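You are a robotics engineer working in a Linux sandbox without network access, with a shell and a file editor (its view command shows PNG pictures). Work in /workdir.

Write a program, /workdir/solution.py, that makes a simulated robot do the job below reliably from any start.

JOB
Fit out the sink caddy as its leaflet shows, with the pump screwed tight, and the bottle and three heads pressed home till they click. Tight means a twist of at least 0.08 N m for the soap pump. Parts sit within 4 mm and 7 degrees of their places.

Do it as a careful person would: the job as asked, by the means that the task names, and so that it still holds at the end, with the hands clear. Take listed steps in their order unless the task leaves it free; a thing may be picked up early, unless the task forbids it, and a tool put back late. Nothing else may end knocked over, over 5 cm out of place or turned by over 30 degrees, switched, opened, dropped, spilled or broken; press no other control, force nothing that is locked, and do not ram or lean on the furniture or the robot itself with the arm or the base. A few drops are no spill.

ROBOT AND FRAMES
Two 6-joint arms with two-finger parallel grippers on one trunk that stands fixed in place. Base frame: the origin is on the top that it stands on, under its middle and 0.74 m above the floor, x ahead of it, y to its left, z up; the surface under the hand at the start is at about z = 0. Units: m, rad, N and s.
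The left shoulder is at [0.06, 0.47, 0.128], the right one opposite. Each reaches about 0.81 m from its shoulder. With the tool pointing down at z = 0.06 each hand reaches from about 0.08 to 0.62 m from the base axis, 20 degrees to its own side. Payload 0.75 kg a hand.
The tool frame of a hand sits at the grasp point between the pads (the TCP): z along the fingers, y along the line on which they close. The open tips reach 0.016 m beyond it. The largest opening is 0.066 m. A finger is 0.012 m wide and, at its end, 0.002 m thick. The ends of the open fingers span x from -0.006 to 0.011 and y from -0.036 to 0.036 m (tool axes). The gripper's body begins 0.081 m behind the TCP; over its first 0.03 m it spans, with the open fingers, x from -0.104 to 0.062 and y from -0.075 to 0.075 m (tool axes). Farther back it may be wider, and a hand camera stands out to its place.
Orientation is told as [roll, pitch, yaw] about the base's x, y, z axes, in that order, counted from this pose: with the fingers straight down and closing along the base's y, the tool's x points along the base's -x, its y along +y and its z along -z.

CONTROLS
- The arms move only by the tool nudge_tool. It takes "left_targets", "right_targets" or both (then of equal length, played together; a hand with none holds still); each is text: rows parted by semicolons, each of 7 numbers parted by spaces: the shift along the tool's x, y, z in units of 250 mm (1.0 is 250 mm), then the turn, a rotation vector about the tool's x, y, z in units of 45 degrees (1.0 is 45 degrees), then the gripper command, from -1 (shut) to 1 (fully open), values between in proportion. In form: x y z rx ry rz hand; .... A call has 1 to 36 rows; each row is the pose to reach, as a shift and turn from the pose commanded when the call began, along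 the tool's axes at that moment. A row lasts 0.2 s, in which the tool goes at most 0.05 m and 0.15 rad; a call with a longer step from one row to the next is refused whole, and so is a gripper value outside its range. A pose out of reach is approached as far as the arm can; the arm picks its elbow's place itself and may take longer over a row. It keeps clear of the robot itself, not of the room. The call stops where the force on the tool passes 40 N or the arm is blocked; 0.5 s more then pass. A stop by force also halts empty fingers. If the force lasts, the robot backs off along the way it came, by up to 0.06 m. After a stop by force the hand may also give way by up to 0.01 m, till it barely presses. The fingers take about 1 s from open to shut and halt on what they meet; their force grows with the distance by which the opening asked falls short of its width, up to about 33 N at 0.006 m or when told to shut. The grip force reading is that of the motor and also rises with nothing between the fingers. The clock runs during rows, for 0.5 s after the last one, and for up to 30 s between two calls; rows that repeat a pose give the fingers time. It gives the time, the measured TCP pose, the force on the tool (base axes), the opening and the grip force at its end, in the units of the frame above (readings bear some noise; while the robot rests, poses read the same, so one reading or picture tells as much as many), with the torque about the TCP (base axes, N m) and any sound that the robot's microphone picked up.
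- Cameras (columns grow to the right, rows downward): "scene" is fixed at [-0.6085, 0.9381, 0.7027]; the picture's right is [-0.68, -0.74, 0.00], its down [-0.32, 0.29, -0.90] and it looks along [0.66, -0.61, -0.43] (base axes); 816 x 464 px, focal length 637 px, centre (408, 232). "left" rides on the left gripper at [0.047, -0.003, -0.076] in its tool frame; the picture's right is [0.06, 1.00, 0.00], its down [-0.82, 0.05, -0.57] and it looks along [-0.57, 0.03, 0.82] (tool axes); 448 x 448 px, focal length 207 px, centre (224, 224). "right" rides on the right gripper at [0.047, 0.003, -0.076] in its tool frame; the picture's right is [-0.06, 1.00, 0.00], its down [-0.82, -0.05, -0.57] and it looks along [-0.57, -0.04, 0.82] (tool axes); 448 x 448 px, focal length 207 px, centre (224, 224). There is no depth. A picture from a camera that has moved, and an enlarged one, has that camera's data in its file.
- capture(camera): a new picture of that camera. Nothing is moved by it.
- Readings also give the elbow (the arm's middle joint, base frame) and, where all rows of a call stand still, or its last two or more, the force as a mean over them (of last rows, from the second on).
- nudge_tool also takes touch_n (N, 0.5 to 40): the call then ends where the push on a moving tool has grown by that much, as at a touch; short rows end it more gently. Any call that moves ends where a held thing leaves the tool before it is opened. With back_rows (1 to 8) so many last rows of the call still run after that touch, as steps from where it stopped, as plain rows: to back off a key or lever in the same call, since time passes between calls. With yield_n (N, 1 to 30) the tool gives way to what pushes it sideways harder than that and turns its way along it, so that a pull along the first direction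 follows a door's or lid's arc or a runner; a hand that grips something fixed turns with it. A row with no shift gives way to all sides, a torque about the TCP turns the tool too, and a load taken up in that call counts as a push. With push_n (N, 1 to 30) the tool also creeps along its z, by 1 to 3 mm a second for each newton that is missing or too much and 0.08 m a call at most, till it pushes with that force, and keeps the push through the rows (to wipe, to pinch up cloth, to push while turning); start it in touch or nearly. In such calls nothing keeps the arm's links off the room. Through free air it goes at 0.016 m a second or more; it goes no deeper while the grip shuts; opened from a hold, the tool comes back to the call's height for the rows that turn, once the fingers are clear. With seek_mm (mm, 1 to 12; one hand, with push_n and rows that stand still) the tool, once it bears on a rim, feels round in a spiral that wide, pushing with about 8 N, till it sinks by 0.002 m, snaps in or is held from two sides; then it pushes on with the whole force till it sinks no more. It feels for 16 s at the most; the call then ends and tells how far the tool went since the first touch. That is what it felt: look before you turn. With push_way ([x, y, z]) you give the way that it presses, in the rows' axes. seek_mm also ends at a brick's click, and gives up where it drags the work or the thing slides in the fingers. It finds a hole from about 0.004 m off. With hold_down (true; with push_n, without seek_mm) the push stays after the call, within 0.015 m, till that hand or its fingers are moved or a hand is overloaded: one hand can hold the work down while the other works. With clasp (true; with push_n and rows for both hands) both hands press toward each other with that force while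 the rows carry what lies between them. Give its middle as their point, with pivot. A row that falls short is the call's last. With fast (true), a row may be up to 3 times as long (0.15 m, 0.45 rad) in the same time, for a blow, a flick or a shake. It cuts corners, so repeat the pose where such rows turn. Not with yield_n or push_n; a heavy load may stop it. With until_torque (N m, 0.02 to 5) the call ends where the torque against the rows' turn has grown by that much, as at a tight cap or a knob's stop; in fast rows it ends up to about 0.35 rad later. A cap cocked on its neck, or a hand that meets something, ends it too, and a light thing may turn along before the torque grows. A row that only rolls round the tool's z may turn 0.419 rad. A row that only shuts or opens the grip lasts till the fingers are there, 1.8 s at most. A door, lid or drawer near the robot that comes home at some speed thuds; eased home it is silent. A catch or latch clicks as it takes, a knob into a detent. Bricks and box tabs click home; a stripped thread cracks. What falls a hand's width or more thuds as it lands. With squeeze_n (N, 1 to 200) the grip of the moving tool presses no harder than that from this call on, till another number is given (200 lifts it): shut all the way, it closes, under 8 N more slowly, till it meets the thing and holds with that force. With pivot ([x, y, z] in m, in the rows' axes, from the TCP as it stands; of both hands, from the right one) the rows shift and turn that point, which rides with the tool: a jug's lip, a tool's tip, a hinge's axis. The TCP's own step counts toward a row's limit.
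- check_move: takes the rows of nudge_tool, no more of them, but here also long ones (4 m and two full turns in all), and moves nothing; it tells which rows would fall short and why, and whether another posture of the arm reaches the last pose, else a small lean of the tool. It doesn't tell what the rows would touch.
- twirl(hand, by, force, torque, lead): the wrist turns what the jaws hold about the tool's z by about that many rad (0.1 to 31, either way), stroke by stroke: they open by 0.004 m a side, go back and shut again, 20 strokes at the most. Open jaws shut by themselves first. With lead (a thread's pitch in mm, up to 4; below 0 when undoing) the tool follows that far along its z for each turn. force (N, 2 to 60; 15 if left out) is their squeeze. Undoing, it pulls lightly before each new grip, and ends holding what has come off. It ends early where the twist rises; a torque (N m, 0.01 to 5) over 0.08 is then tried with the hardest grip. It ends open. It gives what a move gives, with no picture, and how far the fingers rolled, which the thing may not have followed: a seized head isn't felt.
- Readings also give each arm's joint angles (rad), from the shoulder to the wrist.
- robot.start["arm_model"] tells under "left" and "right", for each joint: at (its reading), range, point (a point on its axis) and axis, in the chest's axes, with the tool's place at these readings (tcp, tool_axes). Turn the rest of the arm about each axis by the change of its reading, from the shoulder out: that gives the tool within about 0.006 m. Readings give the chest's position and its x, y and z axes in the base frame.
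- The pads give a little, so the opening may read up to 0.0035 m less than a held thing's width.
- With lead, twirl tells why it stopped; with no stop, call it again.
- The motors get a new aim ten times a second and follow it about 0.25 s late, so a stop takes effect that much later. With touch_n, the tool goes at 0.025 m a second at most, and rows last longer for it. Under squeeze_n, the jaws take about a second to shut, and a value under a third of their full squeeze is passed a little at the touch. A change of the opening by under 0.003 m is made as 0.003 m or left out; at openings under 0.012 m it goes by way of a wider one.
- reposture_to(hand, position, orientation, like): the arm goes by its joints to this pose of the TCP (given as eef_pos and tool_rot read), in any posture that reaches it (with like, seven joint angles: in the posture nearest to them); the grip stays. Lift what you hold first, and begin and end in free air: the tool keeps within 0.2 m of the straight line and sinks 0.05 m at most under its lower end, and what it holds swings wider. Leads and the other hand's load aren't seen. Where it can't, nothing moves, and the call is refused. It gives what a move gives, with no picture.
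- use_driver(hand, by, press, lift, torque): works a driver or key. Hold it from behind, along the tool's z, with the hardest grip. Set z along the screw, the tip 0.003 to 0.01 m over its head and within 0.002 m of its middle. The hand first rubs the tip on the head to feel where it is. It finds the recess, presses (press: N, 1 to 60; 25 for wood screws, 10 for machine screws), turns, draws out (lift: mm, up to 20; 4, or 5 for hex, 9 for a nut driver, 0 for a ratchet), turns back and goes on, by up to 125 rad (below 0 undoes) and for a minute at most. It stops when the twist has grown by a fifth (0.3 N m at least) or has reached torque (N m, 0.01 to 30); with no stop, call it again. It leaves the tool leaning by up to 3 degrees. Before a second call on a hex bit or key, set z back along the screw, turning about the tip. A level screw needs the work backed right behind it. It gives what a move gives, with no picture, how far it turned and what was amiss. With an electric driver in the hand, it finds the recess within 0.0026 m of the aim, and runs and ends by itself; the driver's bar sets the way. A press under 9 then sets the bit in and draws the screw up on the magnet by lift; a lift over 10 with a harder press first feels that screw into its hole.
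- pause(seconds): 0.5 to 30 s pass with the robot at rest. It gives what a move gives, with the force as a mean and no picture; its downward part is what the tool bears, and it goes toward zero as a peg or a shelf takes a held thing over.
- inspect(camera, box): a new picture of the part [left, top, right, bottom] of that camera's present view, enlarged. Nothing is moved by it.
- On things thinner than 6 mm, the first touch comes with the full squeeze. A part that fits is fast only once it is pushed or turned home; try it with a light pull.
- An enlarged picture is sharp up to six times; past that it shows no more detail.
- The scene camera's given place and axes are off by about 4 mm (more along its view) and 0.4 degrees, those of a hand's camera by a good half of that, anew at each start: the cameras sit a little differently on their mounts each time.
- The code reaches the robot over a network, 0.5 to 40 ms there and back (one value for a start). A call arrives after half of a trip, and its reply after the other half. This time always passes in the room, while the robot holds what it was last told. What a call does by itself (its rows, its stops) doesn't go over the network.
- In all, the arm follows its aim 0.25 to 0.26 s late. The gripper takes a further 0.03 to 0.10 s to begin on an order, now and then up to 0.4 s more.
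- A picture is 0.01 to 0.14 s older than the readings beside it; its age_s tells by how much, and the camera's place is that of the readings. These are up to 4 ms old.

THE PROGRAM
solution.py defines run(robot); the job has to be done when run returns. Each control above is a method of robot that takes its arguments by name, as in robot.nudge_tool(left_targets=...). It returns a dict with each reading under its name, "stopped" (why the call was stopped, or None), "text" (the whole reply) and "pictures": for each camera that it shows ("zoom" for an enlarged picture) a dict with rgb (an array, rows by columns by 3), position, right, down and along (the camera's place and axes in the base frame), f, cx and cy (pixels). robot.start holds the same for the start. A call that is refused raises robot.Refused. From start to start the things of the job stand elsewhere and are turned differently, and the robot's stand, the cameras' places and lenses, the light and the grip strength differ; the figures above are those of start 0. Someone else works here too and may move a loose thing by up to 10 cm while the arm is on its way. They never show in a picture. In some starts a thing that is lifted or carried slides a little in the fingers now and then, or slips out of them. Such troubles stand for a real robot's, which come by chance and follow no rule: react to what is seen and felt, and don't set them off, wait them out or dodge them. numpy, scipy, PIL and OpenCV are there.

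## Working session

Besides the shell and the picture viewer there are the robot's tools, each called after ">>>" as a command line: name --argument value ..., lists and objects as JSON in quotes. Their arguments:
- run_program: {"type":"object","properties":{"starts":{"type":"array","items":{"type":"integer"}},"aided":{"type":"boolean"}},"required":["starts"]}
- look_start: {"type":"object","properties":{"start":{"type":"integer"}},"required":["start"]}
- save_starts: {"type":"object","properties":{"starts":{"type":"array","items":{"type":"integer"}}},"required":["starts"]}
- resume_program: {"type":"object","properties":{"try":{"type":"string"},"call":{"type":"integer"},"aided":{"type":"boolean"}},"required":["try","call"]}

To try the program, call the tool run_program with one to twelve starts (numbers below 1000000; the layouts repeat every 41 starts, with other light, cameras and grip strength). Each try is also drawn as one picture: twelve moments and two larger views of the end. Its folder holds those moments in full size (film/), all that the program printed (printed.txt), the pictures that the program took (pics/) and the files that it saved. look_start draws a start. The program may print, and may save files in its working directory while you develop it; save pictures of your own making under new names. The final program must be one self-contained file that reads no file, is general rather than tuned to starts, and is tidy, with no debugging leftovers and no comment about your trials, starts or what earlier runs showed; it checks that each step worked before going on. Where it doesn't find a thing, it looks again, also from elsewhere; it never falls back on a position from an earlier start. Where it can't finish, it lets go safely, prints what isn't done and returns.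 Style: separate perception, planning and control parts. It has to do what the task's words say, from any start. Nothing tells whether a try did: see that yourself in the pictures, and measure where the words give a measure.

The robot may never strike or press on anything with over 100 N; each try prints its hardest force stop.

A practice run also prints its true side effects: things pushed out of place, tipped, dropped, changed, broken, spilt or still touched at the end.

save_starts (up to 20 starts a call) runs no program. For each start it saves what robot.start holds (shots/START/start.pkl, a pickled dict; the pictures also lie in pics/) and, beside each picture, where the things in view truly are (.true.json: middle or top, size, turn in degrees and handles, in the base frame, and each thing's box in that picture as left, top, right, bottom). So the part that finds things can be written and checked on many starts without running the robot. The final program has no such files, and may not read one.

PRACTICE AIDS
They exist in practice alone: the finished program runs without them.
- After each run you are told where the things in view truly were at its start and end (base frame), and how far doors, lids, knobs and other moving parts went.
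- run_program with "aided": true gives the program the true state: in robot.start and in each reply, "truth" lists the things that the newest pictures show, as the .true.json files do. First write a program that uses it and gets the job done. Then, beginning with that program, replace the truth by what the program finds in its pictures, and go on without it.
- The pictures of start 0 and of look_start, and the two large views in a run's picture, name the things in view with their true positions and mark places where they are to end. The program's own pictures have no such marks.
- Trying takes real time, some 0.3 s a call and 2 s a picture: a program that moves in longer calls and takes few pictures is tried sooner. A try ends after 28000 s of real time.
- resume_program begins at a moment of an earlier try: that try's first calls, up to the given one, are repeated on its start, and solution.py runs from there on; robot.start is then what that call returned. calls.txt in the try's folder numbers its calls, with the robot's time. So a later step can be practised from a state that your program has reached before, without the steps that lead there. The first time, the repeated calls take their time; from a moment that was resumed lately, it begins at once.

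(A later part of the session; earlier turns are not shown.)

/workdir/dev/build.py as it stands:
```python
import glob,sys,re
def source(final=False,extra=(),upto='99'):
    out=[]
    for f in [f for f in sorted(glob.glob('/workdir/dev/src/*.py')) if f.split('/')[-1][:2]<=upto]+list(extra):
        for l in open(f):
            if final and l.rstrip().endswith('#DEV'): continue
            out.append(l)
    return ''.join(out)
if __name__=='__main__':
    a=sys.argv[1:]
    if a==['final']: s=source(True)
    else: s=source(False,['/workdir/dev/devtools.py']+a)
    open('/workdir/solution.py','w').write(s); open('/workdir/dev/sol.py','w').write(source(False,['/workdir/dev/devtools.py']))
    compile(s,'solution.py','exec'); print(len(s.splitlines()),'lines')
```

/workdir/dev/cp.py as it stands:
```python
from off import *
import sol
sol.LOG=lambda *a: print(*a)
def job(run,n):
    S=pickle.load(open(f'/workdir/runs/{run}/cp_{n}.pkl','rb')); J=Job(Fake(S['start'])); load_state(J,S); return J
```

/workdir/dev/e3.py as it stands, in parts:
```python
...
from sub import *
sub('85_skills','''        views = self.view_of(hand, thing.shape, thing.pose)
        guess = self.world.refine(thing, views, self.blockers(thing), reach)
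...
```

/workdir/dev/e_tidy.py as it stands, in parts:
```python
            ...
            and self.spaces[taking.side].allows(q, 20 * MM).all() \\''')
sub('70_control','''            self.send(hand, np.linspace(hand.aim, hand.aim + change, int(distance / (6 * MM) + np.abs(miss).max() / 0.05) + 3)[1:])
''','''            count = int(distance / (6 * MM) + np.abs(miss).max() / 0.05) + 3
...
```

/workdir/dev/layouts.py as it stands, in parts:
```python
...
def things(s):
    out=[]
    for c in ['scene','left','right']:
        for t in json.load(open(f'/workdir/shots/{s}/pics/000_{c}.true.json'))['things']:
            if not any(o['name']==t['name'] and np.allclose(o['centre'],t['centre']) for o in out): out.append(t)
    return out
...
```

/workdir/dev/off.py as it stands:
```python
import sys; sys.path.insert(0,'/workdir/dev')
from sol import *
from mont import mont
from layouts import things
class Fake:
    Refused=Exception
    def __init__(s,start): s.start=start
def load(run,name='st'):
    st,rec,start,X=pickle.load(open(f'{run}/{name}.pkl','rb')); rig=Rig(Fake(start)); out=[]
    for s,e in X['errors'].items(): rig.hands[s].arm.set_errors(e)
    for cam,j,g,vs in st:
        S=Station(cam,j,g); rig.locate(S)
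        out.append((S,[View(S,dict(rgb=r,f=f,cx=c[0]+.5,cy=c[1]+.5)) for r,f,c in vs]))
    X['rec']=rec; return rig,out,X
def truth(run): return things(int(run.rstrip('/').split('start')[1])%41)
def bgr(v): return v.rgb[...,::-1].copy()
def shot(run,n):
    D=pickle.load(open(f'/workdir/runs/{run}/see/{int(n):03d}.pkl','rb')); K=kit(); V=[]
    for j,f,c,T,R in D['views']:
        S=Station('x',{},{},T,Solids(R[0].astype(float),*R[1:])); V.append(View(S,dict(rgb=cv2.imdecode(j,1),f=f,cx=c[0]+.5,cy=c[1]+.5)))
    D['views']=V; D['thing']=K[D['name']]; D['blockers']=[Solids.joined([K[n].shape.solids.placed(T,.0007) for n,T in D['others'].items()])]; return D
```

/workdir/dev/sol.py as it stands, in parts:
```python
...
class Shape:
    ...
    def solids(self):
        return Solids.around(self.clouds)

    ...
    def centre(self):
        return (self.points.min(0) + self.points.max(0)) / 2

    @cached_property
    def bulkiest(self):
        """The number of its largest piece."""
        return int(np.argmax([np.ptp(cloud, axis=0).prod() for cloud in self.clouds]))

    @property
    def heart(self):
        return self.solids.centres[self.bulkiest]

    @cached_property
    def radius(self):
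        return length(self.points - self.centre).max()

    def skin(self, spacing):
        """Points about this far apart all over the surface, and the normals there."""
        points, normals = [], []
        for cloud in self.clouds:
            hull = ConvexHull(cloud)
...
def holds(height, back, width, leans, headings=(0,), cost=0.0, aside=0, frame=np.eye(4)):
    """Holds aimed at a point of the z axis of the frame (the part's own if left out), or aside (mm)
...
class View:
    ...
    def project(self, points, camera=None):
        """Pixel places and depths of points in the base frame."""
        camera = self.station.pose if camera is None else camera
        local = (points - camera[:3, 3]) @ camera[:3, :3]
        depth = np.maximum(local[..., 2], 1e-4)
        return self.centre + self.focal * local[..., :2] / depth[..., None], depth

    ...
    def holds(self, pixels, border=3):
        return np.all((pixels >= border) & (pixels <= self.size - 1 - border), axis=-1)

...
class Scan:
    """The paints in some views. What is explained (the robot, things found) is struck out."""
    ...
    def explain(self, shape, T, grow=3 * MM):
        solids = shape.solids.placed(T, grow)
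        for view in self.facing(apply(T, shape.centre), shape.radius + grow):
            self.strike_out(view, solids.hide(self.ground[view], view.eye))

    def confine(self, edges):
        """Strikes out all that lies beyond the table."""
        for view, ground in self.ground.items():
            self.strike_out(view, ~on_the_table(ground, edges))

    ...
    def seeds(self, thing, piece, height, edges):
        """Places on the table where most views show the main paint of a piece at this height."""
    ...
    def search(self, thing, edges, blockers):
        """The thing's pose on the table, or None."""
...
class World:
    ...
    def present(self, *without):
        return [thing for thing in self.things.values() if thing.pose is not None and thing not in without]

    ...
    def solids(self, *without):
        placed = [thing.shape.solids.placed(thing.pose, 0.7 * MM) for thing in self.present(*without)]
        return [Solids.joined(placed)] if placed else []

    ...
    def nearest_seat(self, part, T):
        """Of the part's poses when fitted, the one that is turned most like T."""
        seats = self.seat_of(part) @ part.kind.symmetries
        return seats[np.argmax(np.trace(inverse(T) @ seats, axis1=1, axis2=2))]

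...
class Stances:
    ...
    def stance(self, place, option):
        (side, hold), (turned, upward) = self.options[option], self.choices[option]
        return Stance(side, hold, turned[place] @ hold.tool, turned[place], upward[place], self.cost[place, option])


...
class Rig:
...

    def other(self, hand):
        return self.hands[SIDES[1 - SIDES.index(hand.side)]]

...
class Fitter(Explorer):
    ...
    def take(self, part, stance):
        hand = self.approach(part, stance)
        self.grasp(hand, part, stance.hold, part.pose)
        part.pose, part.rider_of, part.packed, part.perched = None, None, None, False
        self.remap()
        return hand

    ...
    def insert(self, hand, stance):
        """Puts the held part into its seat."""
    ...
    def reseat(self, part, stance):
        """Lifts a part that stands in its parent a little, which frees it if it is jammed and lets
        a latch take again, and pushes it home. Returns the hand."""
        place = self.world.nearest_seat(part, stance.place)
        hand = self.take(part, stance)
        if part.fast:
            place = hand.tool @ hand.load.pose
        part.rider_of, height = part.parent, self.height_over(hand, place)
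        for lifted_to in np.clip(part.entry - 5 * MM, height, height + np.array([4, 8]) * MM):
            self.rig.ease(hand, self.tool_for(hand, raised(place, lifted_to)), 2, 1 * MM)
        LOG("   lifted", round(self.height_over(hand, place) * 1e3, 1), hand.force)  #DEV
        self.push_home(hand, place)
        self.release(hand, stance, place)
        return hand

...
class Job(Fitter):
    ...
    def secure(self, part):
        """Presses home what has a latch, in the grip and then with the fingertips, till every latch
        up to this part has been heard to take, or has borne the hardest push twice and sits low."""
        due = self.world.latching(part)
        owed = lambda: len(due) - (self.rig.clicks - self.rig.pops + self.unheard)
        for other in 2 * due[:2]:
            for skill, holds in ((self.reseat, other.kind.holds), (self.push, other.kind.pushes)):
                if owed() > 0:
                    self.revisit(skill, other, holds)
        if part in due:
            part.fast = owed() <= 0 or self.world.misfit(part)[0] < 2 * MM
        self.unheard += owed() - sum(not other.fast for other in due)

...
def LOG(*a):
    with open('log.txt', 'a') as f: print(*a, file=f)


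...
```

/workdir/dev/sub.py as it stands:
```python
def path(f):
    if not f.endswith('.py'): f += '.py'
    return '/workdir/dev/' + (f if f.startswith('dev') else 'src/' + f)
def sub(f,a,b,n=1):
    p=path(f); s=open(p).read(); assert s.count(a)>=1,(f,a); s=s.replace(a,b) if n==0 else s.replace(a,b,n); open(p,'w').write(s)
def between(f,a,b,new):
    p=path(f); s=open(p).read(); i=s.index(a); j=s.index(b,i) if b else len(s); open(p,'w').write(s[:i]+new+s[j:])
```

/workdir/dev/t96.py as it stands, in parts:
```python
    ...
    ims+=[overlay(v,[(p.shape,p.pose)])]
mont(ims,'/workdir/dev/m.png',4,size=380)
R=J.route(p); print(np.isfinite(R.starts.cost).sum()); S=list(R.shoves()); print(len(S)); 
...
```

```bash
cd /workdir && sed -n 255,336p runs/092_start431/log.txt | cut -c1-150 | grep -v "caddy sup"; grep -n "heard" runs/092_start431/log.txt | cut -c1-120
```

```text
   turn 0.3 [290.3  197.25 114.47] [ 2.  -1.9  4.4] 0.03
   turn 0.3 [290.11 196.78 114.08] [ 1.6 -0.9 10.8] 0.06
   turn 0 [289.61 196.11 115.56] [0.34 0.25 5.45] -0.01
   turn 0 [289.62 196.11 115.58] [0.08 0.03 6.83] 0.02
   turn 0.15 [289.61 196.08 115.48] [-0.1  0.1  5.6] 0.03
   turn 0.3 [289.31 196.1  115.27] [ 0.2 -1.4  9.9] 0.01
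   turn 0.3 [289.12 196.09 115.18] [ 0.7 -0.2 10.3] 0.03
   turn 0.3 [288.83 196.29 114.89] [-0.2  0.1 11. ] 0.02
   turn 0.3 [288.74 196.48 114.79] [-1.4  1.3  9.8] 0.04
   turn 0.3 [288.62 196.67 114.59] [-2.2  1.6 10.2] 0.14
   turn 0.3 [289.3  197.16 114.4 ] [ 0.2 -0.3  5.3] 0.25
   turn 0 [289.3  197.16 114.29] [-0.36  0.32  8.78] -0.08
  [57] bottle sup 1.00 seen 268 moved [-0.8  0.1  0.6] mm [0.3 1.3 0.1] deg
  [58] pump sup 0.90 seen 412 moved [-0.6 -0.1  0.4] mm [-0.1  0.7 -0.1] deg
   misfit [-0.95  0.75  0.5 ]
CHECKPOINT pump head 467 t 680.0 cpu 48
   route pump head seat 1.11
   pick left lean 30 up 0.0 cost 0.82 [80.   60.65 19.21]
  [59] pump head sup 0.96 seen 168 moved [ 0.5 -0.5 -0. ] mm [-0.  0. -0.] deg
   call 470 check_move None {'every row is in reach': ''}
  [60] pump head sup 1.00 seen 152 moved [ 0.2 -0.2  0. ] mm [-0.   0.   0.2] deg
   eased in [-0.34 -0.51 -0.01] [ 0.1 -1.1  0.4]
   grasp gap 0.0238
  [61] pump head in the hand sup 1.00 seen 120 moved [ 0.5 -0.2 -0.7] mm [-1.  -1.8  0.4] deg
CHECKPOINT picked 480 t 697.6 cpu 52
   route pump head seat 0.28
   seat left lean 30 up 0.0 cost 0.28 [291.62 194.19 140.99]
  [62] pump head in the hand sup 1.00 seen 122 moved [-0.  -0.1  0. ] mm [-0.1  0.  -0. ] deg
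  [65] pump sup 0.88 seen 461 moved [ 0.7 -0.2 -0.5] mm [-2.1 -0.8  0.3] deg
  [66] pump head sup 0.97 seen 402 moved [-0.1 -0.  -0.2] mm [0.2 0.  0. ] deg
   at 4.0 [-0.25 -0.03 16.12] [ 2.8 -3.1  0.4]
   at 0.0 [-0.04 -0.36 13.81] [-0.2  0.2  1.2]
   call 492 nudge_tool None {'heard': 'pop'}
   at -3.0 [-0.58 -0.91  9.71] [ 0.8 -1.2  3. ]
   call 493 nudge_tool None {'heard': 'snap'}
   bear 2.5 [ 0.03 -1.54  8.5 ] [ 0.5 -0.8  5.2] 0.0238
   bear 2.0 [-0.29 -1.53  7.71] [ 0.5 -2.   4.8] 0.0238
   bear 3.5 [ 0.04 -1.38  6.91] [ 1.8 -3.9  9.2] 0.0238
   bear 3.1 [-0.01 -1.32  6.38] [ 0.3 -3.1  6.6] 0.0237
   bear 10.0 [ 0.07 -1.3   5.87] [ 1.07 -2.49 14.12] 0.0237
   bear 14.0 [ 0.1  -1.44  5.39] [-0.55 -0.83 16.84] 0.0237
   bear 18.0 [ 0.11 -1.35  4.68] [-1.56  0.31 20.55] 0.0237
   call 500 nudge_tool None {'heard': 'snap'}
   bear 22.0 [ 0.23 -1.65  1.18] [-1.64  1.42 19.84] 0.0237
   bear 0.5 [-0.05 -1.48  1.37] [ 1.57 -3.61  2.38] 0.0237
  [67] snap down
   call 504 nudge_tool None {'heard': 'pop'}
  [70] pump sup 0.98 seen 452 moved [-0.1 -0.1  0.6] mm [-0.2 -0.3  0.5] deg
  [71] pump head sup 0.96 seen 666 moved [-0.1 -0.   0.1] mm [-0.1  0.1 -0. ] deg
   misfit [1.23 1.16 2.11]
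CHECKPOINT released 510 t 736.9 cpu 54
   reseat left lean 30 up 0.0 cost 0.49 [289.41 198.44  73.36]
  [72] bottle sup 1.00 seen 192 moved [ 1.2 -0.1 -0.3] mm [ 0.7 -1.2 -0.1] deg
   call 515 check_move None {'every row is in reach': ''}
  [73] bottle sup 1.00 seen 190 moved [ 0.1 -0.3  0. ] mm [-0.4 -0.1 -0.1] deg
   eased in [-0.52  0.45 -1.33] [ 0.1 -1.3 -1.7]
   grasp gap 0.053
   call 526 nudge_tool None {'heard': 'snap'}
   lifted 1.7 [  2.5  -5.3 -10.7]
   bear 2.0 [-0.66  0.06 -0.46] [-0.5  0.5  3.6] 0.053
   bear 2.0 [-0.56 -0.14 -0.43] [-3.   2.4  7.6] 0.053
   bear 10.0 [-0.65 -0.   -0.55] [-1.06  0.08 12.04] 0.053
   bear 14.0 [-0.65  0.13 -0.57] [ 0.83 -2.25 14.96] 0.053
   bear 18.0 [-0.54  0.32 -0.57] [ 2.98 -5.84 15.9 ] 0.053
   bear 22.0 [-0.65  0.57 -0.61] [ 3.81 -6.48 22.72] 0.053
   bear 26.0 [-0.47  0.82 -0.72] [ 5.35 -9.57 25.38] 0.053
   bear 30.0 [-0.47  0.91 -0.72] [ 3.88 -9.21 28.36] 0.053
   bear 34.0 [-0.48  0.92 -0.7 ] [  3.24 -10.82  31.5 ] 0.053
   call 537 nudge_tool stopped in row 3 (left hand): the force on the tool passed its limit at 43 N (the readings are from after the stop); the comman
   bear 0.5 [ 0.12  0.31 -0.58] [ 0.41 -1.94 -7.72] 0.053
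  [74] snap down
  [77] bottle sup 0.98 seen 676 moved [-0.  -0.4 -0.4] mm [-0.1  0.  -0.1] deg
   misfit [-0.6   0.23  0.3 ]
CHECKPOINT dish handle 551 t 789.9 cpu 55
140:   call 242 nudge_tool None {'heard': 'snap'}
291:   call 492 nudge_tool None {'heard': 'pop'}
293:   call 493 nudge_tool None {'heard': 'snap'}
301:   call 500 nudge_tool None {'heard': 'snap'}
305:   call 504 nudge_tool None {'heard': 'pop'}
318:   call 526 nudge_tool None {'heard': 'snap'}
436:   call 693 nudge_tool None {'heard': 'snap'}
479:   call 750 nudge_tool None {'heard': 'snap'}
```

```bash
cd /workdir && cat > dev/e5.py <<'E'
import sys; sys.path.insert(0,'dev')
from sub import *
sub('70_control','''    def other(self, hand):''','''    @property
    def latched(self):
        return self.clicks - self.pops

    def other(self, hand):''')
sub('90_job','len(due) - (self.rig.clicks - self.rig.pops + self.unheard)','len(due) - self.rig.latched - self.unheard')
sub('85_skills','''        place = self.world.nearest_seat(part, stance.place)
        hand = self.take(part, stance)
''','''        place, latched = self.world.nearest_seat(part, stance.place), self.rig.latched
        hand = self.take(part, stance)
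''')
sub('85_skills','''        LOG("   lifted", round''','''        hand.load.clicked = self.rig.latched > latched
        LOG("   lifted", round''')
E
python3 dev/e5.py; python3 dev/build.py dev/x7.py
```

```text
3426 lines
```

>>> run_program --starts '[33,9,2,28,22,37]' --aided true

```text
start 33: the program ran to its end; ended at 2997 s after 2266 calls; force stops 0; side effects: none; picture: runs/093_start33/film.png
truly, at the start (base frame, m): sink caddy middle [0.341, -0.079, 0.021], turned -98.0 degrees; caddy divider middle [0.298, 0.216, 0.032], turned -83.0 degrees; caddy divider middle [0.303, 0.172, 0.032], turned -83.0 degrees; washing-up pad middle [0.338, 0.304, 0.013], turned 5.0 degrees; washing-up pad middle [0.082, 0.3, 0.013], turned -18.0 degrees; washing-up pad middle [0.177, 0.104, 0.013], turned 114.0 degrees; dish brush handle middle [0.386, -0.268, 0.054], turned -81.0 degrees; cup brush handle middle [0.406, -0.428, 0.064], turned -114.0 degrees; dish soap bottle middle [0.152, -0.09, 0.027], turned -16.0 degrees; soap pump middle [0.233, 0.341, 0.017], turned 73.0 degrees; pump head middle [0.201, -0.275, 0.011], turned 20.0 degrees; dish brush head middle [0.22, -0.216, 0.022], turned 2.0 degrees; cup brush head middle [0.28, -0.372, 0.02], turned 148.0 degrees; packing block middle [0.303, 0.172, 0.034], turned -83.0 degrees; caddy leaflet middle [0.543, -0.17, 0.133], turned -89.0 degrees
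truly, at the end (base frame, m): sink caddy middle [0.341, -0.079, 0.021], turned -98.0 degrees; caddy divider middle [0.342, -0.075, 0.038], turned -98.0 degrees; caddy divider middle [0.346, -0.04, 0.038], turned -98.0 degrees; washing-up pad middle [0.351, -0.021, 0.053], turned 81.0 degrees; washing-up pad middle [0.342, -0.059, 0.053], turned -98.0 degrees; washing-up pad middle [0.338, -0.093, 0.053], turned -99.0 degrees; dish brush handle middle [0.332, -0.14, 0.064], turned -120.0 degrees; cup brush handle middle [0.324, -0.197, 0.074], turned 146.0 degrees; dish soap bottle middle [0.357, 0.033, 0.058], turned -100.0 degrees; soap pump middle [0.357, 0.033, 0.083], turned -104.0 degrees; pump head middle [0.355, 0.019, 0.133], turned -98.0 degrees; dish brush head middle [0.332, -0.14, 0.127], turned -47.0 degrees; cup brush head middle [0.324, -0.197, 0.156], turned 42.0 degrees; packing block middle [0.302, 0.175, 0.034], turned -84.0 degrees; caddy leaflet middle [0.543, -0.17, 0.133], turned -89.0 degrees
Trying again: dropped on purpose.
Trying again: dropped on purpose.
Trying again: dropped on purpose.
Trying again: dropped on purpose.
Trying again: the pump head was not found.
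Trying again: the pump head was not found.
Trying again: dropped on purpose.
Trying again: dropped on purpose.
Trying again: dropped on purpose.
Trying again: the blue pad in the hand is not where it was expected.
Trying again: dropped on purpose.
Trying again: dropped on purpose.
Trying again: the red pad does not sit right yet.
All parts are fitted.
snap pop snap snap thud snap snap

start 9: the program ran to its end; ended at 3342 s after 2517 calls; force stops 0; side effects: none; picture: runs/093_start9/film.png
truly, at the start (base frame, m): sink caddy middle [0.301, 0.01, 0.021], turned -91.0 degrees; caddy divider middle [0.404, 0.336, 0.032], turned -93.0 degrees; caddy divider middle [0.402, 0.291, 0.032], turned -93.0 degrees; washing-up pad middle [0.228, 0.384, 0.013], turned -62.0 degrees; washing-up pad middle [0.078, 0.197, 0.013], turned -23.0 degrees; washing-up pad middle [0.405, -0.014, 0.013], turned 85.0 degrees; dish brush handle middle [0.341, -0.257, 0.054], turned -100.0 degrees; cup brush handle middle [0.262, -0.284, 0.064], turned -53.0 degrees; dish soap bottle middle [0.143, 0.074, 0.027], turned -9.0 degrees; soap pump middle [0.406, 0.137, 0.017], turned -102.0 degrees; pump head middle [0.38, -0.179, 0.011], turned -18.0 degrees; dish brush head middle [0.409, -0.314, 0.022], turned -25.0 degrees; cup brush head middle [0.157, -0.082, 0.02], turned -23.0 degrees; caddy leaflet middle [0.552, -0.099, 0.133], turned -91.0 degrees; packing block middle [0.402, 0.291, 0.034], turned -93.0 degrees
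truly, at the end (base frame, m): sink caddy middle [0.301, 0.01, 0.021], turned -91.0 degrees; caddy divider middle [0.301, 0.015, 0.038], turned -91.0 degrees; caddy divider middle [0.303, 0.05, 0.038], turned 89.0 degrees; washing-up pad middle [0.303, 0.066, 0.053], turned -91.0 degrees; washing-up pad middle [0.301, 0.031, 0.053], turned 89.0 degrees; washing-up pad middle [0.301, -0.004, 0.053], turned 90.0 degrees; dish brush handle middle [0.3, -0.052, 0.064], turned -62.0 degrees; cup brush handle middle [0.299, -0.108, 0.074], turned -144.0 degrees; dish soap bottle middle [0.303, 0.123, 0.058], turned 89.0 degrees; soap pump middle [0.303, 0.123, 0.083], turned 51.0 degrees; pump head middle [0.363, -0.013, 0.011], turned -68.0 degrees; dish brush head middle [0.3, -0.052, 0.127], turned 68.0 degrees; cup brush head middle [0.299, -0.108, 0.155], turned 51.0 degrees; packing block middle [0.401, 0.291, 0.034], turned -93.0 degrees
Trying again: dropped on purpose.
Trying again: dropped on purpose.
Trying again: dropped on purpose.
Trying again: the pump head was not found.
Trying again: the pump head was not found.
Trying again: the pump head was not found.
Trying again: the pump head was not found.
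Trying again: the pump head was not found.
Trying again: the pump head was not found.
Trying again: the pump head was not found.
FAILED the pump head could not be fitted
Trying again: dropped on purpose.
Trying again: dropped on purpose.
All parts are fitted.
snap pop snap thud thud snap snap

start 2: the program ran to its end; ended at 3817 s after 2875 calls; force stops 1, the hardest at 46 N; side effects: none; picture: runs/093_start2/film.png
truly, at the start (base frame, m): sink caddy middle [0.341, 0.05, 0.021], turned 118.0 degrees; caddy divider middle [0.417, 0.352, 0.032], turned -88.0 degrees; caddy divider middle [0.419, 0.307, 0.032], turned -88.0 degrees; washing-up pad middle [0.096, 0.23, 0.013], turned 34.0 degrees; washing-up pad middle [0.338, 0.573, 0.013], turned 149.0 degrees; washing-up pad middle [0.298, 0.357, 0.013], turned -134.0 degrees; dish brush handle middle [0.412, -0.149, 0.054], turned -96.0 degrees; cup brush handle middle [0.393, -0.197, 0.064], turned -97.0 degrees; dish soap bottle middle [0.145, 0.034, 0.027], turned -58.0 degrees; soap pump middle [0.354, 0.308, 0.017], turned 99.0 degrees; pump head middle [0.098, -0.205, 0.011], turned 159.0 degrees; dish brush head middle [0.297, -0.19, 0.022], turned 76.0 degrees; cup brush head middle [0.463, -0.212, 0.02], turned -165.0 degrees; packing block middle [0.419, 0.307, 0.034], turned -88.0 degrees; caddy leaflet middle [0.61, 0.125, 0.133], turned -88.0 degrees
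truly, at the end (base frame, m): sink caddy middle [0.341, 0.053, 0.021], turned 120.0 degrees; caddy divider middle [0.342, 0.049, 0.038], turned -60.0 degrees; caddy divider middle [0.472, 0.307, 0.023], turned 3.0 degrees; washing-up pad middle [0.371, 0.003, 0.053], turned -61.0 degrees; washing-up pad middle [0.351, 0.033, 0.053], turned 119.0 degrees; washing-up pad middle [0.335, 0.064, 0.053], turned -60.0 degrees; dish brush handle middle [0.311, 0.107, 0.064], turned 22.0 degrees; cup brush handle middle [0.283, 0.155, 0.074], turned -29.0 degrees; dish soap bottle middle [0.397, -0.046, 0.058], turned -150.0 degrees; soap pump middle [0.397, -0.046, 0.083], turned 73.0 degrees; pump head middle [0.39, -0.034, 0.133], turned 120.0 degrees; dish brush head middle [0.311, 0.107, 0.127], turned -85.0 degrees; cup brush head middle [0.283, 0.155, 0.155], turned 47.0 degrees; packing block middle [0.422, 0.306, 0.034], turned -87.0 degrees
Trying again: dropped on purpose.
Trying again: stopped in row 3 (left hand): the force on the tool changed by as much as was asked; the commanded pose now lies on the row's line, as far along as the tool got.
Trying again: stopped in row 3 (left hand): the force on the tool changed by as much as was asked; the commanded pose now lies on the row's line, as far along as the tool got.
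Trying again: no way was found to bring the first divider to its place.
Trying again: no way was found to bring the first divider to its place.
Trying again: no way was found to bring the first divider to its place.
Trying again: the first divider is not where it was expected.
Trying again: the first divider is not where it was expected.
FAILED the first divider could not be fitted
Trying again: dropped on purpose.
Trying again: the second divider does not go in.
Trying again: dropped on purpose.
Trying again: the pump is not where it was expected.
Trying again: dropped on purpose.
Trying again: dropped on purpose.
Trying again: dropped on purpose.
Trying again: dropped on purpose.
Trying again: dropped on purpose.
All parts are fitted.
snap pop snap pop snap thud pop snap snap snap thud snap thud, thud

start 28: the program ran to its end; ended at 2817 s after 2056 calls; force stops 0; side effects: none; picture: runs/093_start28/film.png
truly, at the start (base frame, m): sink caddy middle [0.386, -0.056, 0.021], turned -110.0 degrees; caddy divider middle [0.421, 0.241, 0.032], turned -92.0 degrees; caddy divider middle [0.419, 0.196, 0.032], turned -92.0 degrees; washing-up pad middle [0.249, 0.366, 0.013], turned -177.0 degrees; washing-up pad middle [0.148, 0.243, 0.013], turned -2.0 degrees; washing-up pad middle [0.476, 0.367, 0.013], turned 145.0 degrees; dish brush handle middle [0.369, -0.389, 0.054], turned -113.0 degrees; cup brush handle middle [0.457, -0.409, 0.064], turned -66.0 degrees; dish soap bottle middle [0.128, -0.108, 0.027], turned -55.0 degrees; soap pump middle [0.138, 0.094, 0.017], turned 47.0 degrees; pump head middle [0.236, -0.19, 0.011], turned 85.0 degrees; dish brush head middle [0.44, -0.313, 0.022], turned -141.0 degrees; cup brush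 head middle [0.229, -0.307, 0.02], turned -119.0 degrees; packing block middle [0.419, 0.196, 0.034], turned -92.0 degrees; caddy leaflet middle [0.608, -0.03, 0.133], turned -92.0 degrees
truly, at the end (base frame, m): sink caddy middle [0.385, -0.056, 0.021], turned -110.0 degrees; caddy divider middle [0.386, -0.052, 0.038], turned -110.0 degrees; caddy divider middle [0.398, -0.019, 0.038], turned 70.0 degrees; washing-up pad middle [0.403, -0.001, 0.053], turned 70.0 degrees; washing-up pad middle [0.392, -0.037, 0.053], turned -110.0 degrees; washing-up pad middle [0.38, -0.07, 0.053], turned -111.0 degrees; dish brush handle middle [0.364, -0.115, 0.064], turned -9.0 degrees; cup brush handle middle [0.345, -0.167, 0.074], turned 43.0 degrees; dish soap bottle middle [0.424, 0.05, 0.058], turned -110.0 degrees; soap pump middle [0.424, 0.05, 0.083], turned 115.0 degrees; pump head middle [0.419, 0.037, 0.133], turned -111.0 degrees; dish brush head middle [0.364, -0.115, 0.127], turned -171.0 degrees; cup brush head middle [0.345, -0.167, 0.155], turned 22.0 degrees; packing block middle [0.419, 0.198, 0.034], turned -92.0 degrees
Trying again: dropped on purpose.
Trying again: the pump is not where it was expected.
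Trying again: dropped on purpose.
Trying again: the pump head is not where it was expected.
Trying again: dropped on purpose.
Trying again: dropped on purpose.
Trying again: dropped on purpose.
Trying again: dropped on purpose.
Trying again: dropped on purpose.
All parts are fitted.
snap pop snap pop snap pop snap snap snap thud snap

start 22: the program ran to its end; ended at 3550 s after 2691 calls; force stops 0; side effects: none; picture: runs/093_start22/film.png
truly, at the start (base frame, m): sink caddy middle [0.34, -0.1, 0.021], turned -90.0 degrees; caddy divider middle [0.444, 0.228, 0.032], turned -104.0 degrees; caddy divider middle [0.433, 0.184, 0.032], turned -104.0 degrees; washing-up pad middle [0.459, 0.353, 0.013], turned -35.0 degrees; washing-up pad middle [0.242, 0.228, 0.013], turned 85.0 degrees; washing-up pad middle [0.453, 0.015, 0.013], turned 113.0 degrees; dish brush handle middle [0.432, -0.335, 0.054], turned -63.0 degrees; cup brush handle middle [0.513, -0.398, 0.064], turned -96.0 degrees; dish soap bottle middle [0.116, -0.064, 0.027], turned -16.0 degrees; soap pump middle [0.223, -0.117, 0.017], turned -106.0 degrees; pump head middle [0.204, 0.08, 0.011], turned 145.0 degrees; cup brush head middle [0.364, -0.391, 0.02], turned 143.0 degrees; packing block middle [0.433, 0.184, 0.034], turned -104.0 degrees; caddy leaflet middle [0.619, -0.142, 0.133], turned -90.0 degrees
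truly, at the end (base frame, m): sink caddy middle [0.339, -0.1, 0.021], turned -90.0 degrees; caddy divider middle [0.339, -0.095, 0.038], turned -90.0 degrees; caddy divider middle [0.34, -0.06, 0.038], turned 90.0 degrees; washing-up pad middle [0.338, -0.042, 0.053], turned 90.0 degrees; washing-up pad middle [0.339, -0.079, 0.053], turned -89.0 degrees; washing-up pad middle [0.34, -0.115, 0.053], turned 90.0 degrees; dish brush handle middle [0.34, -0.162, 0.064], turned 66.0 degrees; cup brush handle middle [0.341, -0.218, 0.074], turned 162.0 degrees; dish soap bottle middle [0.339, 0.013, 0.058], turned -180.0 degrees; soap pump middle [0.339, 0.013, 0.083], turned 46.0 degrees; pump head middle [0.339, -0.001, 0.134], turned -90.0 degrees; dish brush head middle [0.34, -0.162, 0.127], turned -32.0 degrees; cup brush head middle [0.341, -0.219, 0.156], turned -178.0 degrees; packing block middle [0.432, 0.184, 0.034], turned -103.0 degrees
Trying again: dropped on purpose.
Trying again: dropped on purpose.
Trying again: the bottle in the hand is not where it was expected.
Trying again: the bottle in the hand is not where it was expected.
Trying again: the pump lies otherwise than it seemed from afar.
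Trying again: dropped on purpose.
Trying again: dropped on purpose.
Trying again: the fingers did not get hold of the pump head.
Trying again: the pump head lies otherwise than it seemed from afar.
Trying again: dropped on purpose.
Trying again: dropped on purpose.
Trying again: the cup handle in the hand is not where it was expected.
Trying again: dropped on purpose.
Trying again: dropped on purpose.
Trying again: dropped on purpose.
Trying again: the blue pad was not found.
All parts are fitted.
snap pop snap thud pop snap snap snap snap

start 37: the program ran to its end; ended at 3126 s after 2350 calls; force stops 0; side effects: none; picture: runs/093_start37/film.png
truly, at the start (base frame, m): sink caddy middle [0.29, 0.05, 0.021], turned -90.0 degrees; caddy divider middle [0.42, 0.422, 0.032], turned -79.0 degrees; caddy divider middle [0.429, 0.378, 0.032], turned -79.0 degrees; washing-up pad middle [0.241, 0.503, 0.013], turned 50.0 degrees; washing-up pad middle [0.221, 0.367, 0.013], turned 109.0 degrees; washing-up pad middle [0.286, 0.273, 0.013], turned 109.0 degrees; dish brush handle middle [0.293, -0.158, 0.054], turned -57.0 degrees; cup brush handle middle [0.233, -0.22, 0.064], turned -80.0 degrees; dish soap bottle middle [0.405, 0.041, 0.027], turned -131.0 degrees; soap pump middle [0.11, 0.245, 0.017], turned 114.0 degrees; pump head middle [0.196, 0.026, 0.011], turned -112.0 degrees; cup brush head middle [0.156, -0.063, 0.02], turned 112.0 degrees; packing block middle [0.429, 0.378, 0.034], turned -79.0 degrees; caddy leaflet middle [0.552, 0.025, 0.133], turned -94.0 degrees
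truly, at the end (base frame, m): sink caddy middle [0.289, 0.048, 0.021], turned -90.0 degrees; caddy divider middle [0.289, 0.053, 0.038], turned 90.0 degrees; caddy divider middle [0.288, 0.088, 0.038], turned 90.0 degrees; washing-up pad middle [0.288, 0.105, 0.053], turned -89.0 degrees; washing-up pad middle [0.288, 0.07, 0.053], turned -90.0 degrees; washing-up pad middle [0.29, 0.035, 0.053], turned 90.0 degrees; dish brush handle middle [0.289, -0.013, 0.064], turned -81.0 degrees; cup brush handle middle [0.289, -0.069, 0.074], turned 133.0 degrees; dish soap bottle middle [0.289, 0.162, 0.058], turned -90.0 degrees; soap pump middle [0.289, 0.162, 0.083], turned -90.0 degrees; pump head middle [0.286, 0.147, 0.138], turned -84.0 degrees; dish brush head middle [0.289, -0.013, 0.127], turned 110.0 degrees; cup brush head middle [0.289, -0.069, 0.155], turned -166.0 degrees; packing block middle [0.428, 0.379, 0.034], turned -79.0 degrees
Trying again: dropped on purpose.
Trying again: dropped on purpose.
Trying again: no way was found to bring the second divider to its place.
Trying again: dropped on purpose.
Trying again: dropped on purpose.
Trying again: the pump head was not found.
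Trying again: the pump head does not sit right yet.
Trying again: the pump head does not sit right yet.
Trying again: the pump head does not sit right yet.
Trying again: the pump head does not sit right yet.
Trying again: the pump head does not sit right yet.
Trying again: the pump head does not sit right yet.
FAILED the pump head could not be fitted
Trying again: dropped on purpose.
Trying again: the dish head lies otherwise than it seemed from afar.
Trying again: dropped on purpose.
Trying again: dropped on purpose.
Trying again: a pose is out of the arm's reach.
All parts are fitted.
thud snap pop snap snap snap
```

```bash
cd /workdir && n=$(grep -n "DROP pump head" runs/093_start37/log.txt | cut -d: -f1); sed -n "$n,+210p" runs/093_start37/log.txt | grep -v "confirm\|caddy sup\|check_move" | cut -c1-140
```

```text
DROP pump head [289.72 161.35 168.88]
TROUBLE 809 dropped on purpose 
   seek blue pad None
   seek pump head None
      hunt pump head [303.07 -68.64  31.66] [ 0.77  0.48  0.26 -0.01]
      hunt pump head [301.54  -9.95  31.82] [0.67 0.55 0.25 0.08]
      hunt pump head [295.81  -2.74  31.4 ] [0.75 0.46 0.2  0.17]
      hunt pump head [302.31 -16.    33.23] [ 0.92  0.32  0.16 -0.  ]
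   seek pump head None
CHECKPOINT pump head 939 t 1252.8 cpu 135
TROUBLE 939 the pump head was not found 
   seek pump head None
   seek pump head [281.19 146.49 134.42]
CHECKPOINT pump head 1069 t 1415.8 cpu 149
  [81] pump sup 0.94 seen 613 moved [0.6 0.1 0.4] mm [ 0.4 -1.6  0. ] deg
  [82] pump head sup 0.96 seen 724 moved [-0.1  0.1 -0. ] mm [ 0.  -0.3 -0.2] deg
   misfit [ 1.39  8.17 36.65]
   swivel left lean 9 up 0.0 cost 0.33 [281.59 158.44 147.86]
  [83] pump head sup 1.00 seen 182 moved [ 1.   0.4 -0.5] mm [ 0.1  0.1 -0.2] deg
  [84] pump head sup 0.99 seen 168 moved [0.1 0.1 0. ] mm [-0.1  0.3  0.1] deg
   eased in [-0.07  0.51 -0.6 ] [ 0.6 -0.7  1.1]
   call 1087 nudge_tool None {'heard': 'pop'}
   grasp gap 0.0235
   call 1088 nudge_tool None {'heard': 'snap'}
   bear 0.5 [-0.16 -0.33 -0.01] [-0.41  1.23  1.07] 0.0235
  [85] snap down
  [88] pump sup 0.95 seen 451 moved [-0.7  0.5  0.5] mm [ 0.1  0.3 -0.4] deg
  [89] pump head sup 0.94 seen 722 moved [ 0.2  0.1 -0.2] mm [ 0.1  0.1 -0.1] deg
   misfit [ 3.14  3.86 30.39]
CHECKPOINT released 1103 t 1467.6 cpu 154
TROUBLE 1103 the pump head does not sit right yet 
CHECKPOINT pump head 1103 t 1467.6 cpu 154
  [92] pump sup 0.93 seen 638 moved [ 0.1 -0.3 -0.8] mm [ 0.  -0.5  0. ] deg
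  [93] pump head sup 0.93 seen 740 moved [-0.3 -0.1 -0.1] mm [ 0.1  0.3 -0. ] deg
   misfit [ 3.87  3.71 30.04]
   swivel left lean 20 up 0.0 cost 0.78 [280.44 159.74 147.44]
  [94] pump head sup 0.97 seen 220 moved [ 0.6 -0.4 -0.6] mm [-0.2 -0.  -0.2] deg
  [95] pump head sup 0.96 seen 218 moved [-0.3 -0.2  0. ] mm [-0.3  0.  -0.1] deg
   eased in [-0.45 -0.22 -0.07] [ 1.  -1.8 -0.2]
   grasp gap 0.0241
   bear 0.5 [ 0.11 -0.15 -0.14] [-1.37  1.94  5.74] 0.0241
  [96] snap down
  [99] pump sup 0.93 seen 434 moved [-0.3 -0.4 -0.2] mm [-0.9  0.5 -0.1] deg
  [100] pump head sup 0.94 seen 710 moved [-0.  -0.1 -0.4] mm [-0.  -0.2  0.1] deg
   misfit [ 3.83  4.16 31.78]
CHECKPOINT released 1141 t 1524.3 cpu 159
TROUBLE 1141 the pump head does not sit right yet 
CHECKPOINT pump head 1141 t 1524.3 cpu 159
  [103] pump sup 0.97 seen 614 moved [-0.5  0.   0.4] mm [0.1 1.  0.3] deg
  [104] pump head sup 0.95 seen 798 moved [-0.2  0.1 -0.2] mm [-0.1 -0.3  0.1] deg
   misfit [ 3.3   4.85 32.65]
   swivel left lean 23 up 0.0 cost 0.9 [279.56 158.73 146.73]
  [105] pump head sup 0.98 seen 224 moved [ 0.6 -0.2 -0.2] mm [-0.   0.1 -0.2] deg
  [106] pump head sup 0.96 seen 224 moved [-0.2 -0.  -0. ] mm [-0.   0.   0.1] deg
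   eased in [ 0.72 -0.11 -1.01] [ 1.  -1.7  0.2]
   grasp gap 0.0238
   bear 0.5 [ 0.12  0.   -0.01] [-0.58 -1.43  1.41] 0.0238
  [107] snap down
  [110] pump sup 0.92 seen 381 moved [ 0.1  0.1 -0.3] mm [ 0.5 -0.5 -0.3] deg
  [111] pump head sup 0.94 seen 810 moved [ 0.2 -0.  -0.5] mm [ 0.2 -0.1 -0. ] deg
   misfit [ 3.87  4.12 31.73]
CHECKPOINT released 1177 t 1579.4 cpu 163
TROUBLE 1177 the pump head does not sit right yet 
CHECKPOINT pump head 1177 t 1579.4 cpu 163
  [114] pump sup 0.96 seen 636 moved [ 0.2 -0.2  0.5] mm [-0.5  0.5  0.2] deg
  [115] pump head sup 0.94 seen 794 moved [-0.1  0.2 -0. ] mm [-0.  -0.2  0.1] deg
   misfit [ 3.37  4.91 32.45]
   swivel right lean 40 up 0.0 cost 1.5 [280.97 154.63 146.03]
  [116] pump head sup 0.93 seen 168 moved [ 0.3  0.7 -0.4] mm [0.4 0.2 0.1] deg
  [117] pump head sup 0.95 seen 158 moved [-0.  -0.   0.1] mm [0.3 0.2 0.1] deg
   eased in [-0.46  0.51  0.52] [ 0.6  4.8 -1.1]
   grasp gap 0.0243
   bear 0.5 [0.13 0.26 0.03] [-0.45 -0.1   3.45] 0.0243
  [118] snap down
  [121] pump sup 0.94 seen 513 moved [ 0.4  0.4 -0.5] mm [ 1.2 -1.2  0.3] deg
  [122] pump head sup 0.93 seen 636 moved [-0.   0.1 -0.3] mm [-0.3  0.1  0.2] deg
   misfit [ 4.37  3.9  30.48]
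CHECKPOINT released 1214 t 1629.1 cpu 168
TROUBLE 1214 the pump head does not sit right yet 
CHECKPOINT pump head 1214 t 1629.1 cpu 168
  [125] pump sup 0.96 seen 654 moved [-0.4 -0.3  0.6] mm [-1.1  1.   1.3] deg
  [126] pump head sup 0.96 seen 806 moved [-0.1  0.3  0.1] mm [ 0.  -0.3  0.1] deg
   misfit [ 3.46  4.78 31.92]
   swivel left lean 23 up 0.0 cost 0.89 [279.69 158.75 147.05]
  [127] pump head sup 1.00 seen 146 moved [ 0.5  0.4 -0.2] mm [ 0.1  0.1 -0.2] deg
  [128] pump head sup 0.97 seen 152 moved [0.3 0.5 0.3] mm [ 0.3 -0.3  0.1] deg
   eased in [ 0.21 -0.07  0.3 ] [-0.3  0.7 -1. ]
   grasp gap 0.0243
   bear 0.5 [0.12 0.02 0.  ] [0.19 0.13 0.26] 0.0243
  [129] snap down
  [132] pump sup 0.94 seen 557 moved [ 0.1 -0.   0.5] mm [ 1.  -1.2  0.3] deg
  [133] pump head sup 0.93 seen 648 moved [ 0.1  0.1 -0.2] mm [ 0.  -0.1 -0.1] deg
   misfit [ 3.81  3.56 30.73]
CHECKPOINT released 1248 t 1678.4 cpu 173
TROUBLE 1248 the pump head does not sit right yet 
CHECKPOINT pump head 1248 t 1678.4 cpu 173
  [136] pump sup 0.96 seen 698 moved [-0.1  0.2 -0.3] mm [-1.1  1.2  0.3] deg
  [137] pump head sup 0.96 seen 804 moved [-0.   0.3  0.1] mm [ 0.1 -0.2  0. ] deg
   misfit [ 3.48  4.78 31.99]
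   swivel right lean 40 up 0.0 cost 1.5 [281.06 154.7  146.4 ]
  [138] pump head sup 0.94 seen 216 moved [ 0.3  1.2 -0.5] mm [ 0.2  0.2 -0.1] deg
  [139] pump head sup 0.91 seen 212 moved [-0.1  0.1  0.1] mm [ 0.1 -0.1 -0.2] deg
   eased in [-0.32  0.32 -0.83] [ 0.7  2.8 -0.6]
   grasp gap 0.024
   bear 0.5 [ 0.13  0.22 -0.27] [0.9  2.51 2.63] 0.024
  [140] snap down
  [143] pump sup 0.93 seen 626 moved [ 0.4  0.  -0.9] mm [ 0.7 -1.   0. ] deg
  [144] pump head sup 0.93 seen 800 moved [ 0.2  0.3 -0.5] mm [ 0.1  0.1 -0.2] deg
   misfit [ 4.39  3.8  31.28]
CHECKPOINT released 1283 t 1727.0 cpu 178
TROUBLE 1283 the pump head does not sit right yet 
FAILED the pump head could not be fitted
CHECKPOINT dish handle 1294 t 1743.3 cpu 178
   route dish handle seat 0.06
   pick right lean 0 up 0.0 cost 0.01 [ 292.13 -158.67   72.97]
  [145] dish handle sup 0.98 seen 172 moved [0.4 0.1 0. ] mm [-0.   0.   0.2] deg
  [146] dish handle sup 0.96 seen 208 moved [-0.2 -0.1  0. ] mm [-0.  0. -0.] deg
   eased in [-0.34  0.35 -0.07] [0.2 0.4 1. ]
   grasp gap 0.0165
  [147] dish handle in the hand sup 0.89 seen 226 moved [-0.  -0.1  0.1] mm [0.2 0.3 0. ] deg
CHECKPOINT picked 1306 t 1759.0 cpu 181
   route dish handle seat 0.06
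   seat right lean 0 up 0.0 cost 0.06 [288.86 -13.06  83.  ]
  [148] dish handle in the hand sup 0.86 seen 230 moved [-0.  0.  0.] mm [0.  0.1 0. ] deg
  [151] dish handle sup 0.88 seen 860 moved [-0.  -0.1  0.1] mm [-0.1 -0.1  0.1] deg
   at 4.0 [-0.21 -0.73 34.93] [ 1.2  2.7 -1.2]
   at 0.0 [ 0.41  0.48 33.63] [ 1.8  5.  -0.2]
   at -3.0 [-0.42 -0.89 27.05] [0.  0.6 0.4]
   bear 2.0 [-0.46 -1.17 25.2 ] [ 0.4 -0.3 -0.3] 0.0165
   bear 2.0 [ 0.07 -0.74 18.53] [ 0.2  0.1 -0.1] 0.0165
   bear 2.0 [-0.88 -0.49 15.94] [-0.8 -2.2 -0.4] 0.0165
   bear 2.0 [ 0.1  -0.57 14.34] [ 0.7  1.6 -0.1] 0.0165
   bear 2.0 [ 0.24 -0.9  12.25] [-0.4 -2.8 -1.3] 0.0165
   bear 2.0 [-0.36 -1.11 10.45] [-1.6 -1.7 -1.3] 0.0165
```

```bash
cd /workdir && n=$(grep -n "DROP pump head" runs/093_start9/log.txt | cut -d: -f1); sed -n "$n,+90p" runs/093_start9/log.txt | grep -v "confirm\|caddy sup\|check_move" | cut -c1-140 | head -30; ls runs/093_start9/more* ; n=$(grep -n "DROP pump head" runs/093_start33/log.txt | cut -d: -f1); sed -n "$n,+110p" runs/093_start33/log.txt | grep -v "confirm\|caddy sup\|check_move" | cut -c1-140 | head -30; ls runs/093_start33/more*
```

```text
DROP pump head [358.57  20.59 140.39]
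   call 674 nudge_tool None {'heard': 'thud'}
TROUBLE 675 dropped on purpose 
   seek pump head None
      hunt pump head [395.35 -26.13  20.92] [ 0.66  0.84  0.51 -0.46]
      hunt pump head [397.46   2.56  16.28] [ 0.6   0.64  0.36 -0.3 ]
      hunt pump head [401.92   0.72  19.9 ] [ 0.69  0.53  0.31 -0.48]
      hunt pump head [401.63   2.2   19.57] [ 0.65  0.43  0.23 -0.47]
      hunt pump head [394.56 -26.57  18.22] [ 0.65  0.39  0.31 -0.45]
      hunt pump head [394.57 -27.53  17.94] [ 0.63  0.35  0.27 -0.46]
      hunt pump head [401.04   1.94  13.8 ] [ 0.62  0.24  0.18 -0.49]
      hunt pump head [403.17  -0.39  18.25] [ 0.79  0.16  0.12 -0.45]
      hunt pump head [315.58 -52.01  31.73] [0.82 0.34 0.17 0.14]
      hunt pump head [314.37 -52.46  30.56] [1.   0.25 0.13 0.12]
      hunt pump head [401.55   1.69  20.04] [ 0.7   0.31  0.26 -0.49]
      hunt pump head [313.8  -50.1   30.74] [1.   0.17 0.09 0.1 ]
   seek pump head None
CHECKPOINT pump head 805 t 1094.1 cpu 135
TROUBLE 805 the pump head was not found 
   seek pump head None
      hunt pump head [397.79   1.15  15.52] [ 0.6   0.62  0.35 -0.29]
      hunt pump head [393.75 -27.25  18.01] [ 0.71  0.41  0.24 -0.43]
      hunt pump head [399.66   0.72  13.79] [ 0.62  0.23  0.16 -0.36]
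      hunt pump head [403.68   0.97  13.22] [ 0.94  0.05  0.03 -0.47]
      hunt pump head [315.64 -50.35  31.36] [0.65 0.64 0.29 0.09]
      hunt pump head [314.06 -49.2   32.15] [0.65 0.56 0.26 0.09]
      hunt pump head [314.93 -53.29  31.73] [ 1.    0.32  0.17 -0.01]
      hunt pump head [312.99 -47.62  31.02] [ 0.99  0.24  0.13 -0.01]
   seek pump head None
CHECKPOINT pump head 935 t 1252.0 cpu 170
runs/093_start9/more10.pkl
runs/093_start9/more12.pkl
runs/093_start9/more14.pkl
runs/093_start9/more16.pkl
runs/093_start9/more18.pkl
runs/093_start9/more20.pkl
runs/093_start9/more22.pkl
runs/093_start9/more3.pkl
runs/093_start9/more6.pkl
runs/093_start9/more8.pkl
DROP pump head [ 239.6  -214.68  116.93]
TROUBLE 764 dropped on purpose 
      candidate pump head [[640.39 445.03  10.09]] 8 0.46 0.65 0.09
      candidate pump head [[619.71 457.52  10.35]] 101 0.51 0.5 0.11
      candidate pump head [[618.11 455.15  10.35]] -80 0.46 0.67 0.06
      candidate pump head [[642.31 446.42  10.09]] -163 0.49 0.84 0.05
   seek pump head None
      hunt pump head [ 257.2  -214.92   48.38] [0.85 1.49 0.99 0.2 ]
      hunt pump head [ 257.2  -214.91   48.36] [0.85 1.49 0.99 0.2 ]
      hunt pump head [ 257.2  -214.91   48.37] [0.85 1.49 0.99 0.2 ]
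      hunt pump head [ 257.19 -214.92   48.36] [0.85 1.49 0.99 0.2 ]
      hunt pump head [ 257.2  -214.92   48.37] [0.85 1.49 0.99 0.2 ]
      hunt pump head [ 319.68 -131.89   31.78] [0.72 0.57 0.26 0.11]
      hunt pump head [ 347.52 -142.66   34.54] [0.62 0.47 0.22 0.01]
      hunt pump head [ 337.59 -152.11   31.54] [ 1.    0.27  0.14 -0.  ]
      hunt pump head [ 347.85 -145.09   33.41] [ 0.88  0.28  0.13 -0.01]
      hunt pump head [ 320.24 -129.82   31.74] [1.   0.19 0.09 0.08]
      hunt pump head [ 342.47 -140.01   28.15] [ 0.97  0.09  0.04 -0.07]
   seek pump head None
CHECKPOINT pump head 895 t 1216.0 cpu 136
TROUBLE 895 the pump head was not found 
   seek pump head None
      hunt pump head [ 257.4  -214.68   48.54] [0.83 1.73 0.98 0.38]
      hunt pump head [ 257.4  -214.67   48.54] [0.83 1.73 0.98 0.38]
      hunt pump head [ 257.4  -214.67   48.54] [0.83 1.73 0.98 0.38]
      hunt pump head [ 257.4  -214.68   48.55] [0.82 1.73 0.98 0.38]
      hunt pump head [ 257.48 -214.75   48.42] [0.84 1.41 0.97 0.39]
      hunt pump head [ 321.65 -129.8    31.78] [0.71 0.41 0.2  0.19]
      hunt pump head [ 319.28 -130.15   31.81] [0.94 0.18 0.09 0.13]
   seek pump head None
runs/093_start33/more11.pkl
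runs/093_start33/more3.pkl
runs/093_start33/more7.pkl
runs/093_start33/more9.pkl
```

```bash
cd /workdir && cat > dev/t97.py <<'E'
from cp import *
J=job('093_start9',805); W=J.world; p=W.things['pump head']
rig,st,X=load('/workdir/runs/093_start9','more10'); ov=[v for _,v in st]
true=np.array([.363,-.013,.011]); ims=[]
scan=Scan([v for g in ov for v in g[1:]]); scan.confine(W.edges)
for t in W.present(): scan.explain(t.shape,t.pose)
pal=np.array([(0,120,0),(255,255,255),(0,0,0),(120,170,200),(0,255,255),(0,140,255),(0,0,255),(200,100,255),(255,0,0),(255,200,100),(128,128,128)],np.uint8)
V=[v for v in scan.paints if v.holds(v.project(true)[0],20)]
print(len(V))
for v in V[:16]:
    u=v.project(true)[0].astype(int); a,b=np.clip(u-50,0,448-100)
    ims+=[np.hstack([bgr(v)[b:b+100,a:a+100],pal[scan.paints[v]].repeat(2,0).repeat(2,1)[b:b+100,a:a+100]])]
while len(ims)%4: ims.append(ims[0]*0)
cv2.imwrite('/workdir/dev/m.png',cv2.resize(np.vstack([np.hstack(ims[i:i+4]) for i in range(0,len(ims),4)]),None,fx=1.6,fy=1.6))
print(scan.seeds(p,0,.01,W.edges)); p.sought=True; print(scan.search(p,W.edges,W.solids()))
E
rm -f dev/m.png; cd dev; python3 t97.py
```

```text
15
[array([0.37, 0.01, 0.01])]
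None
```

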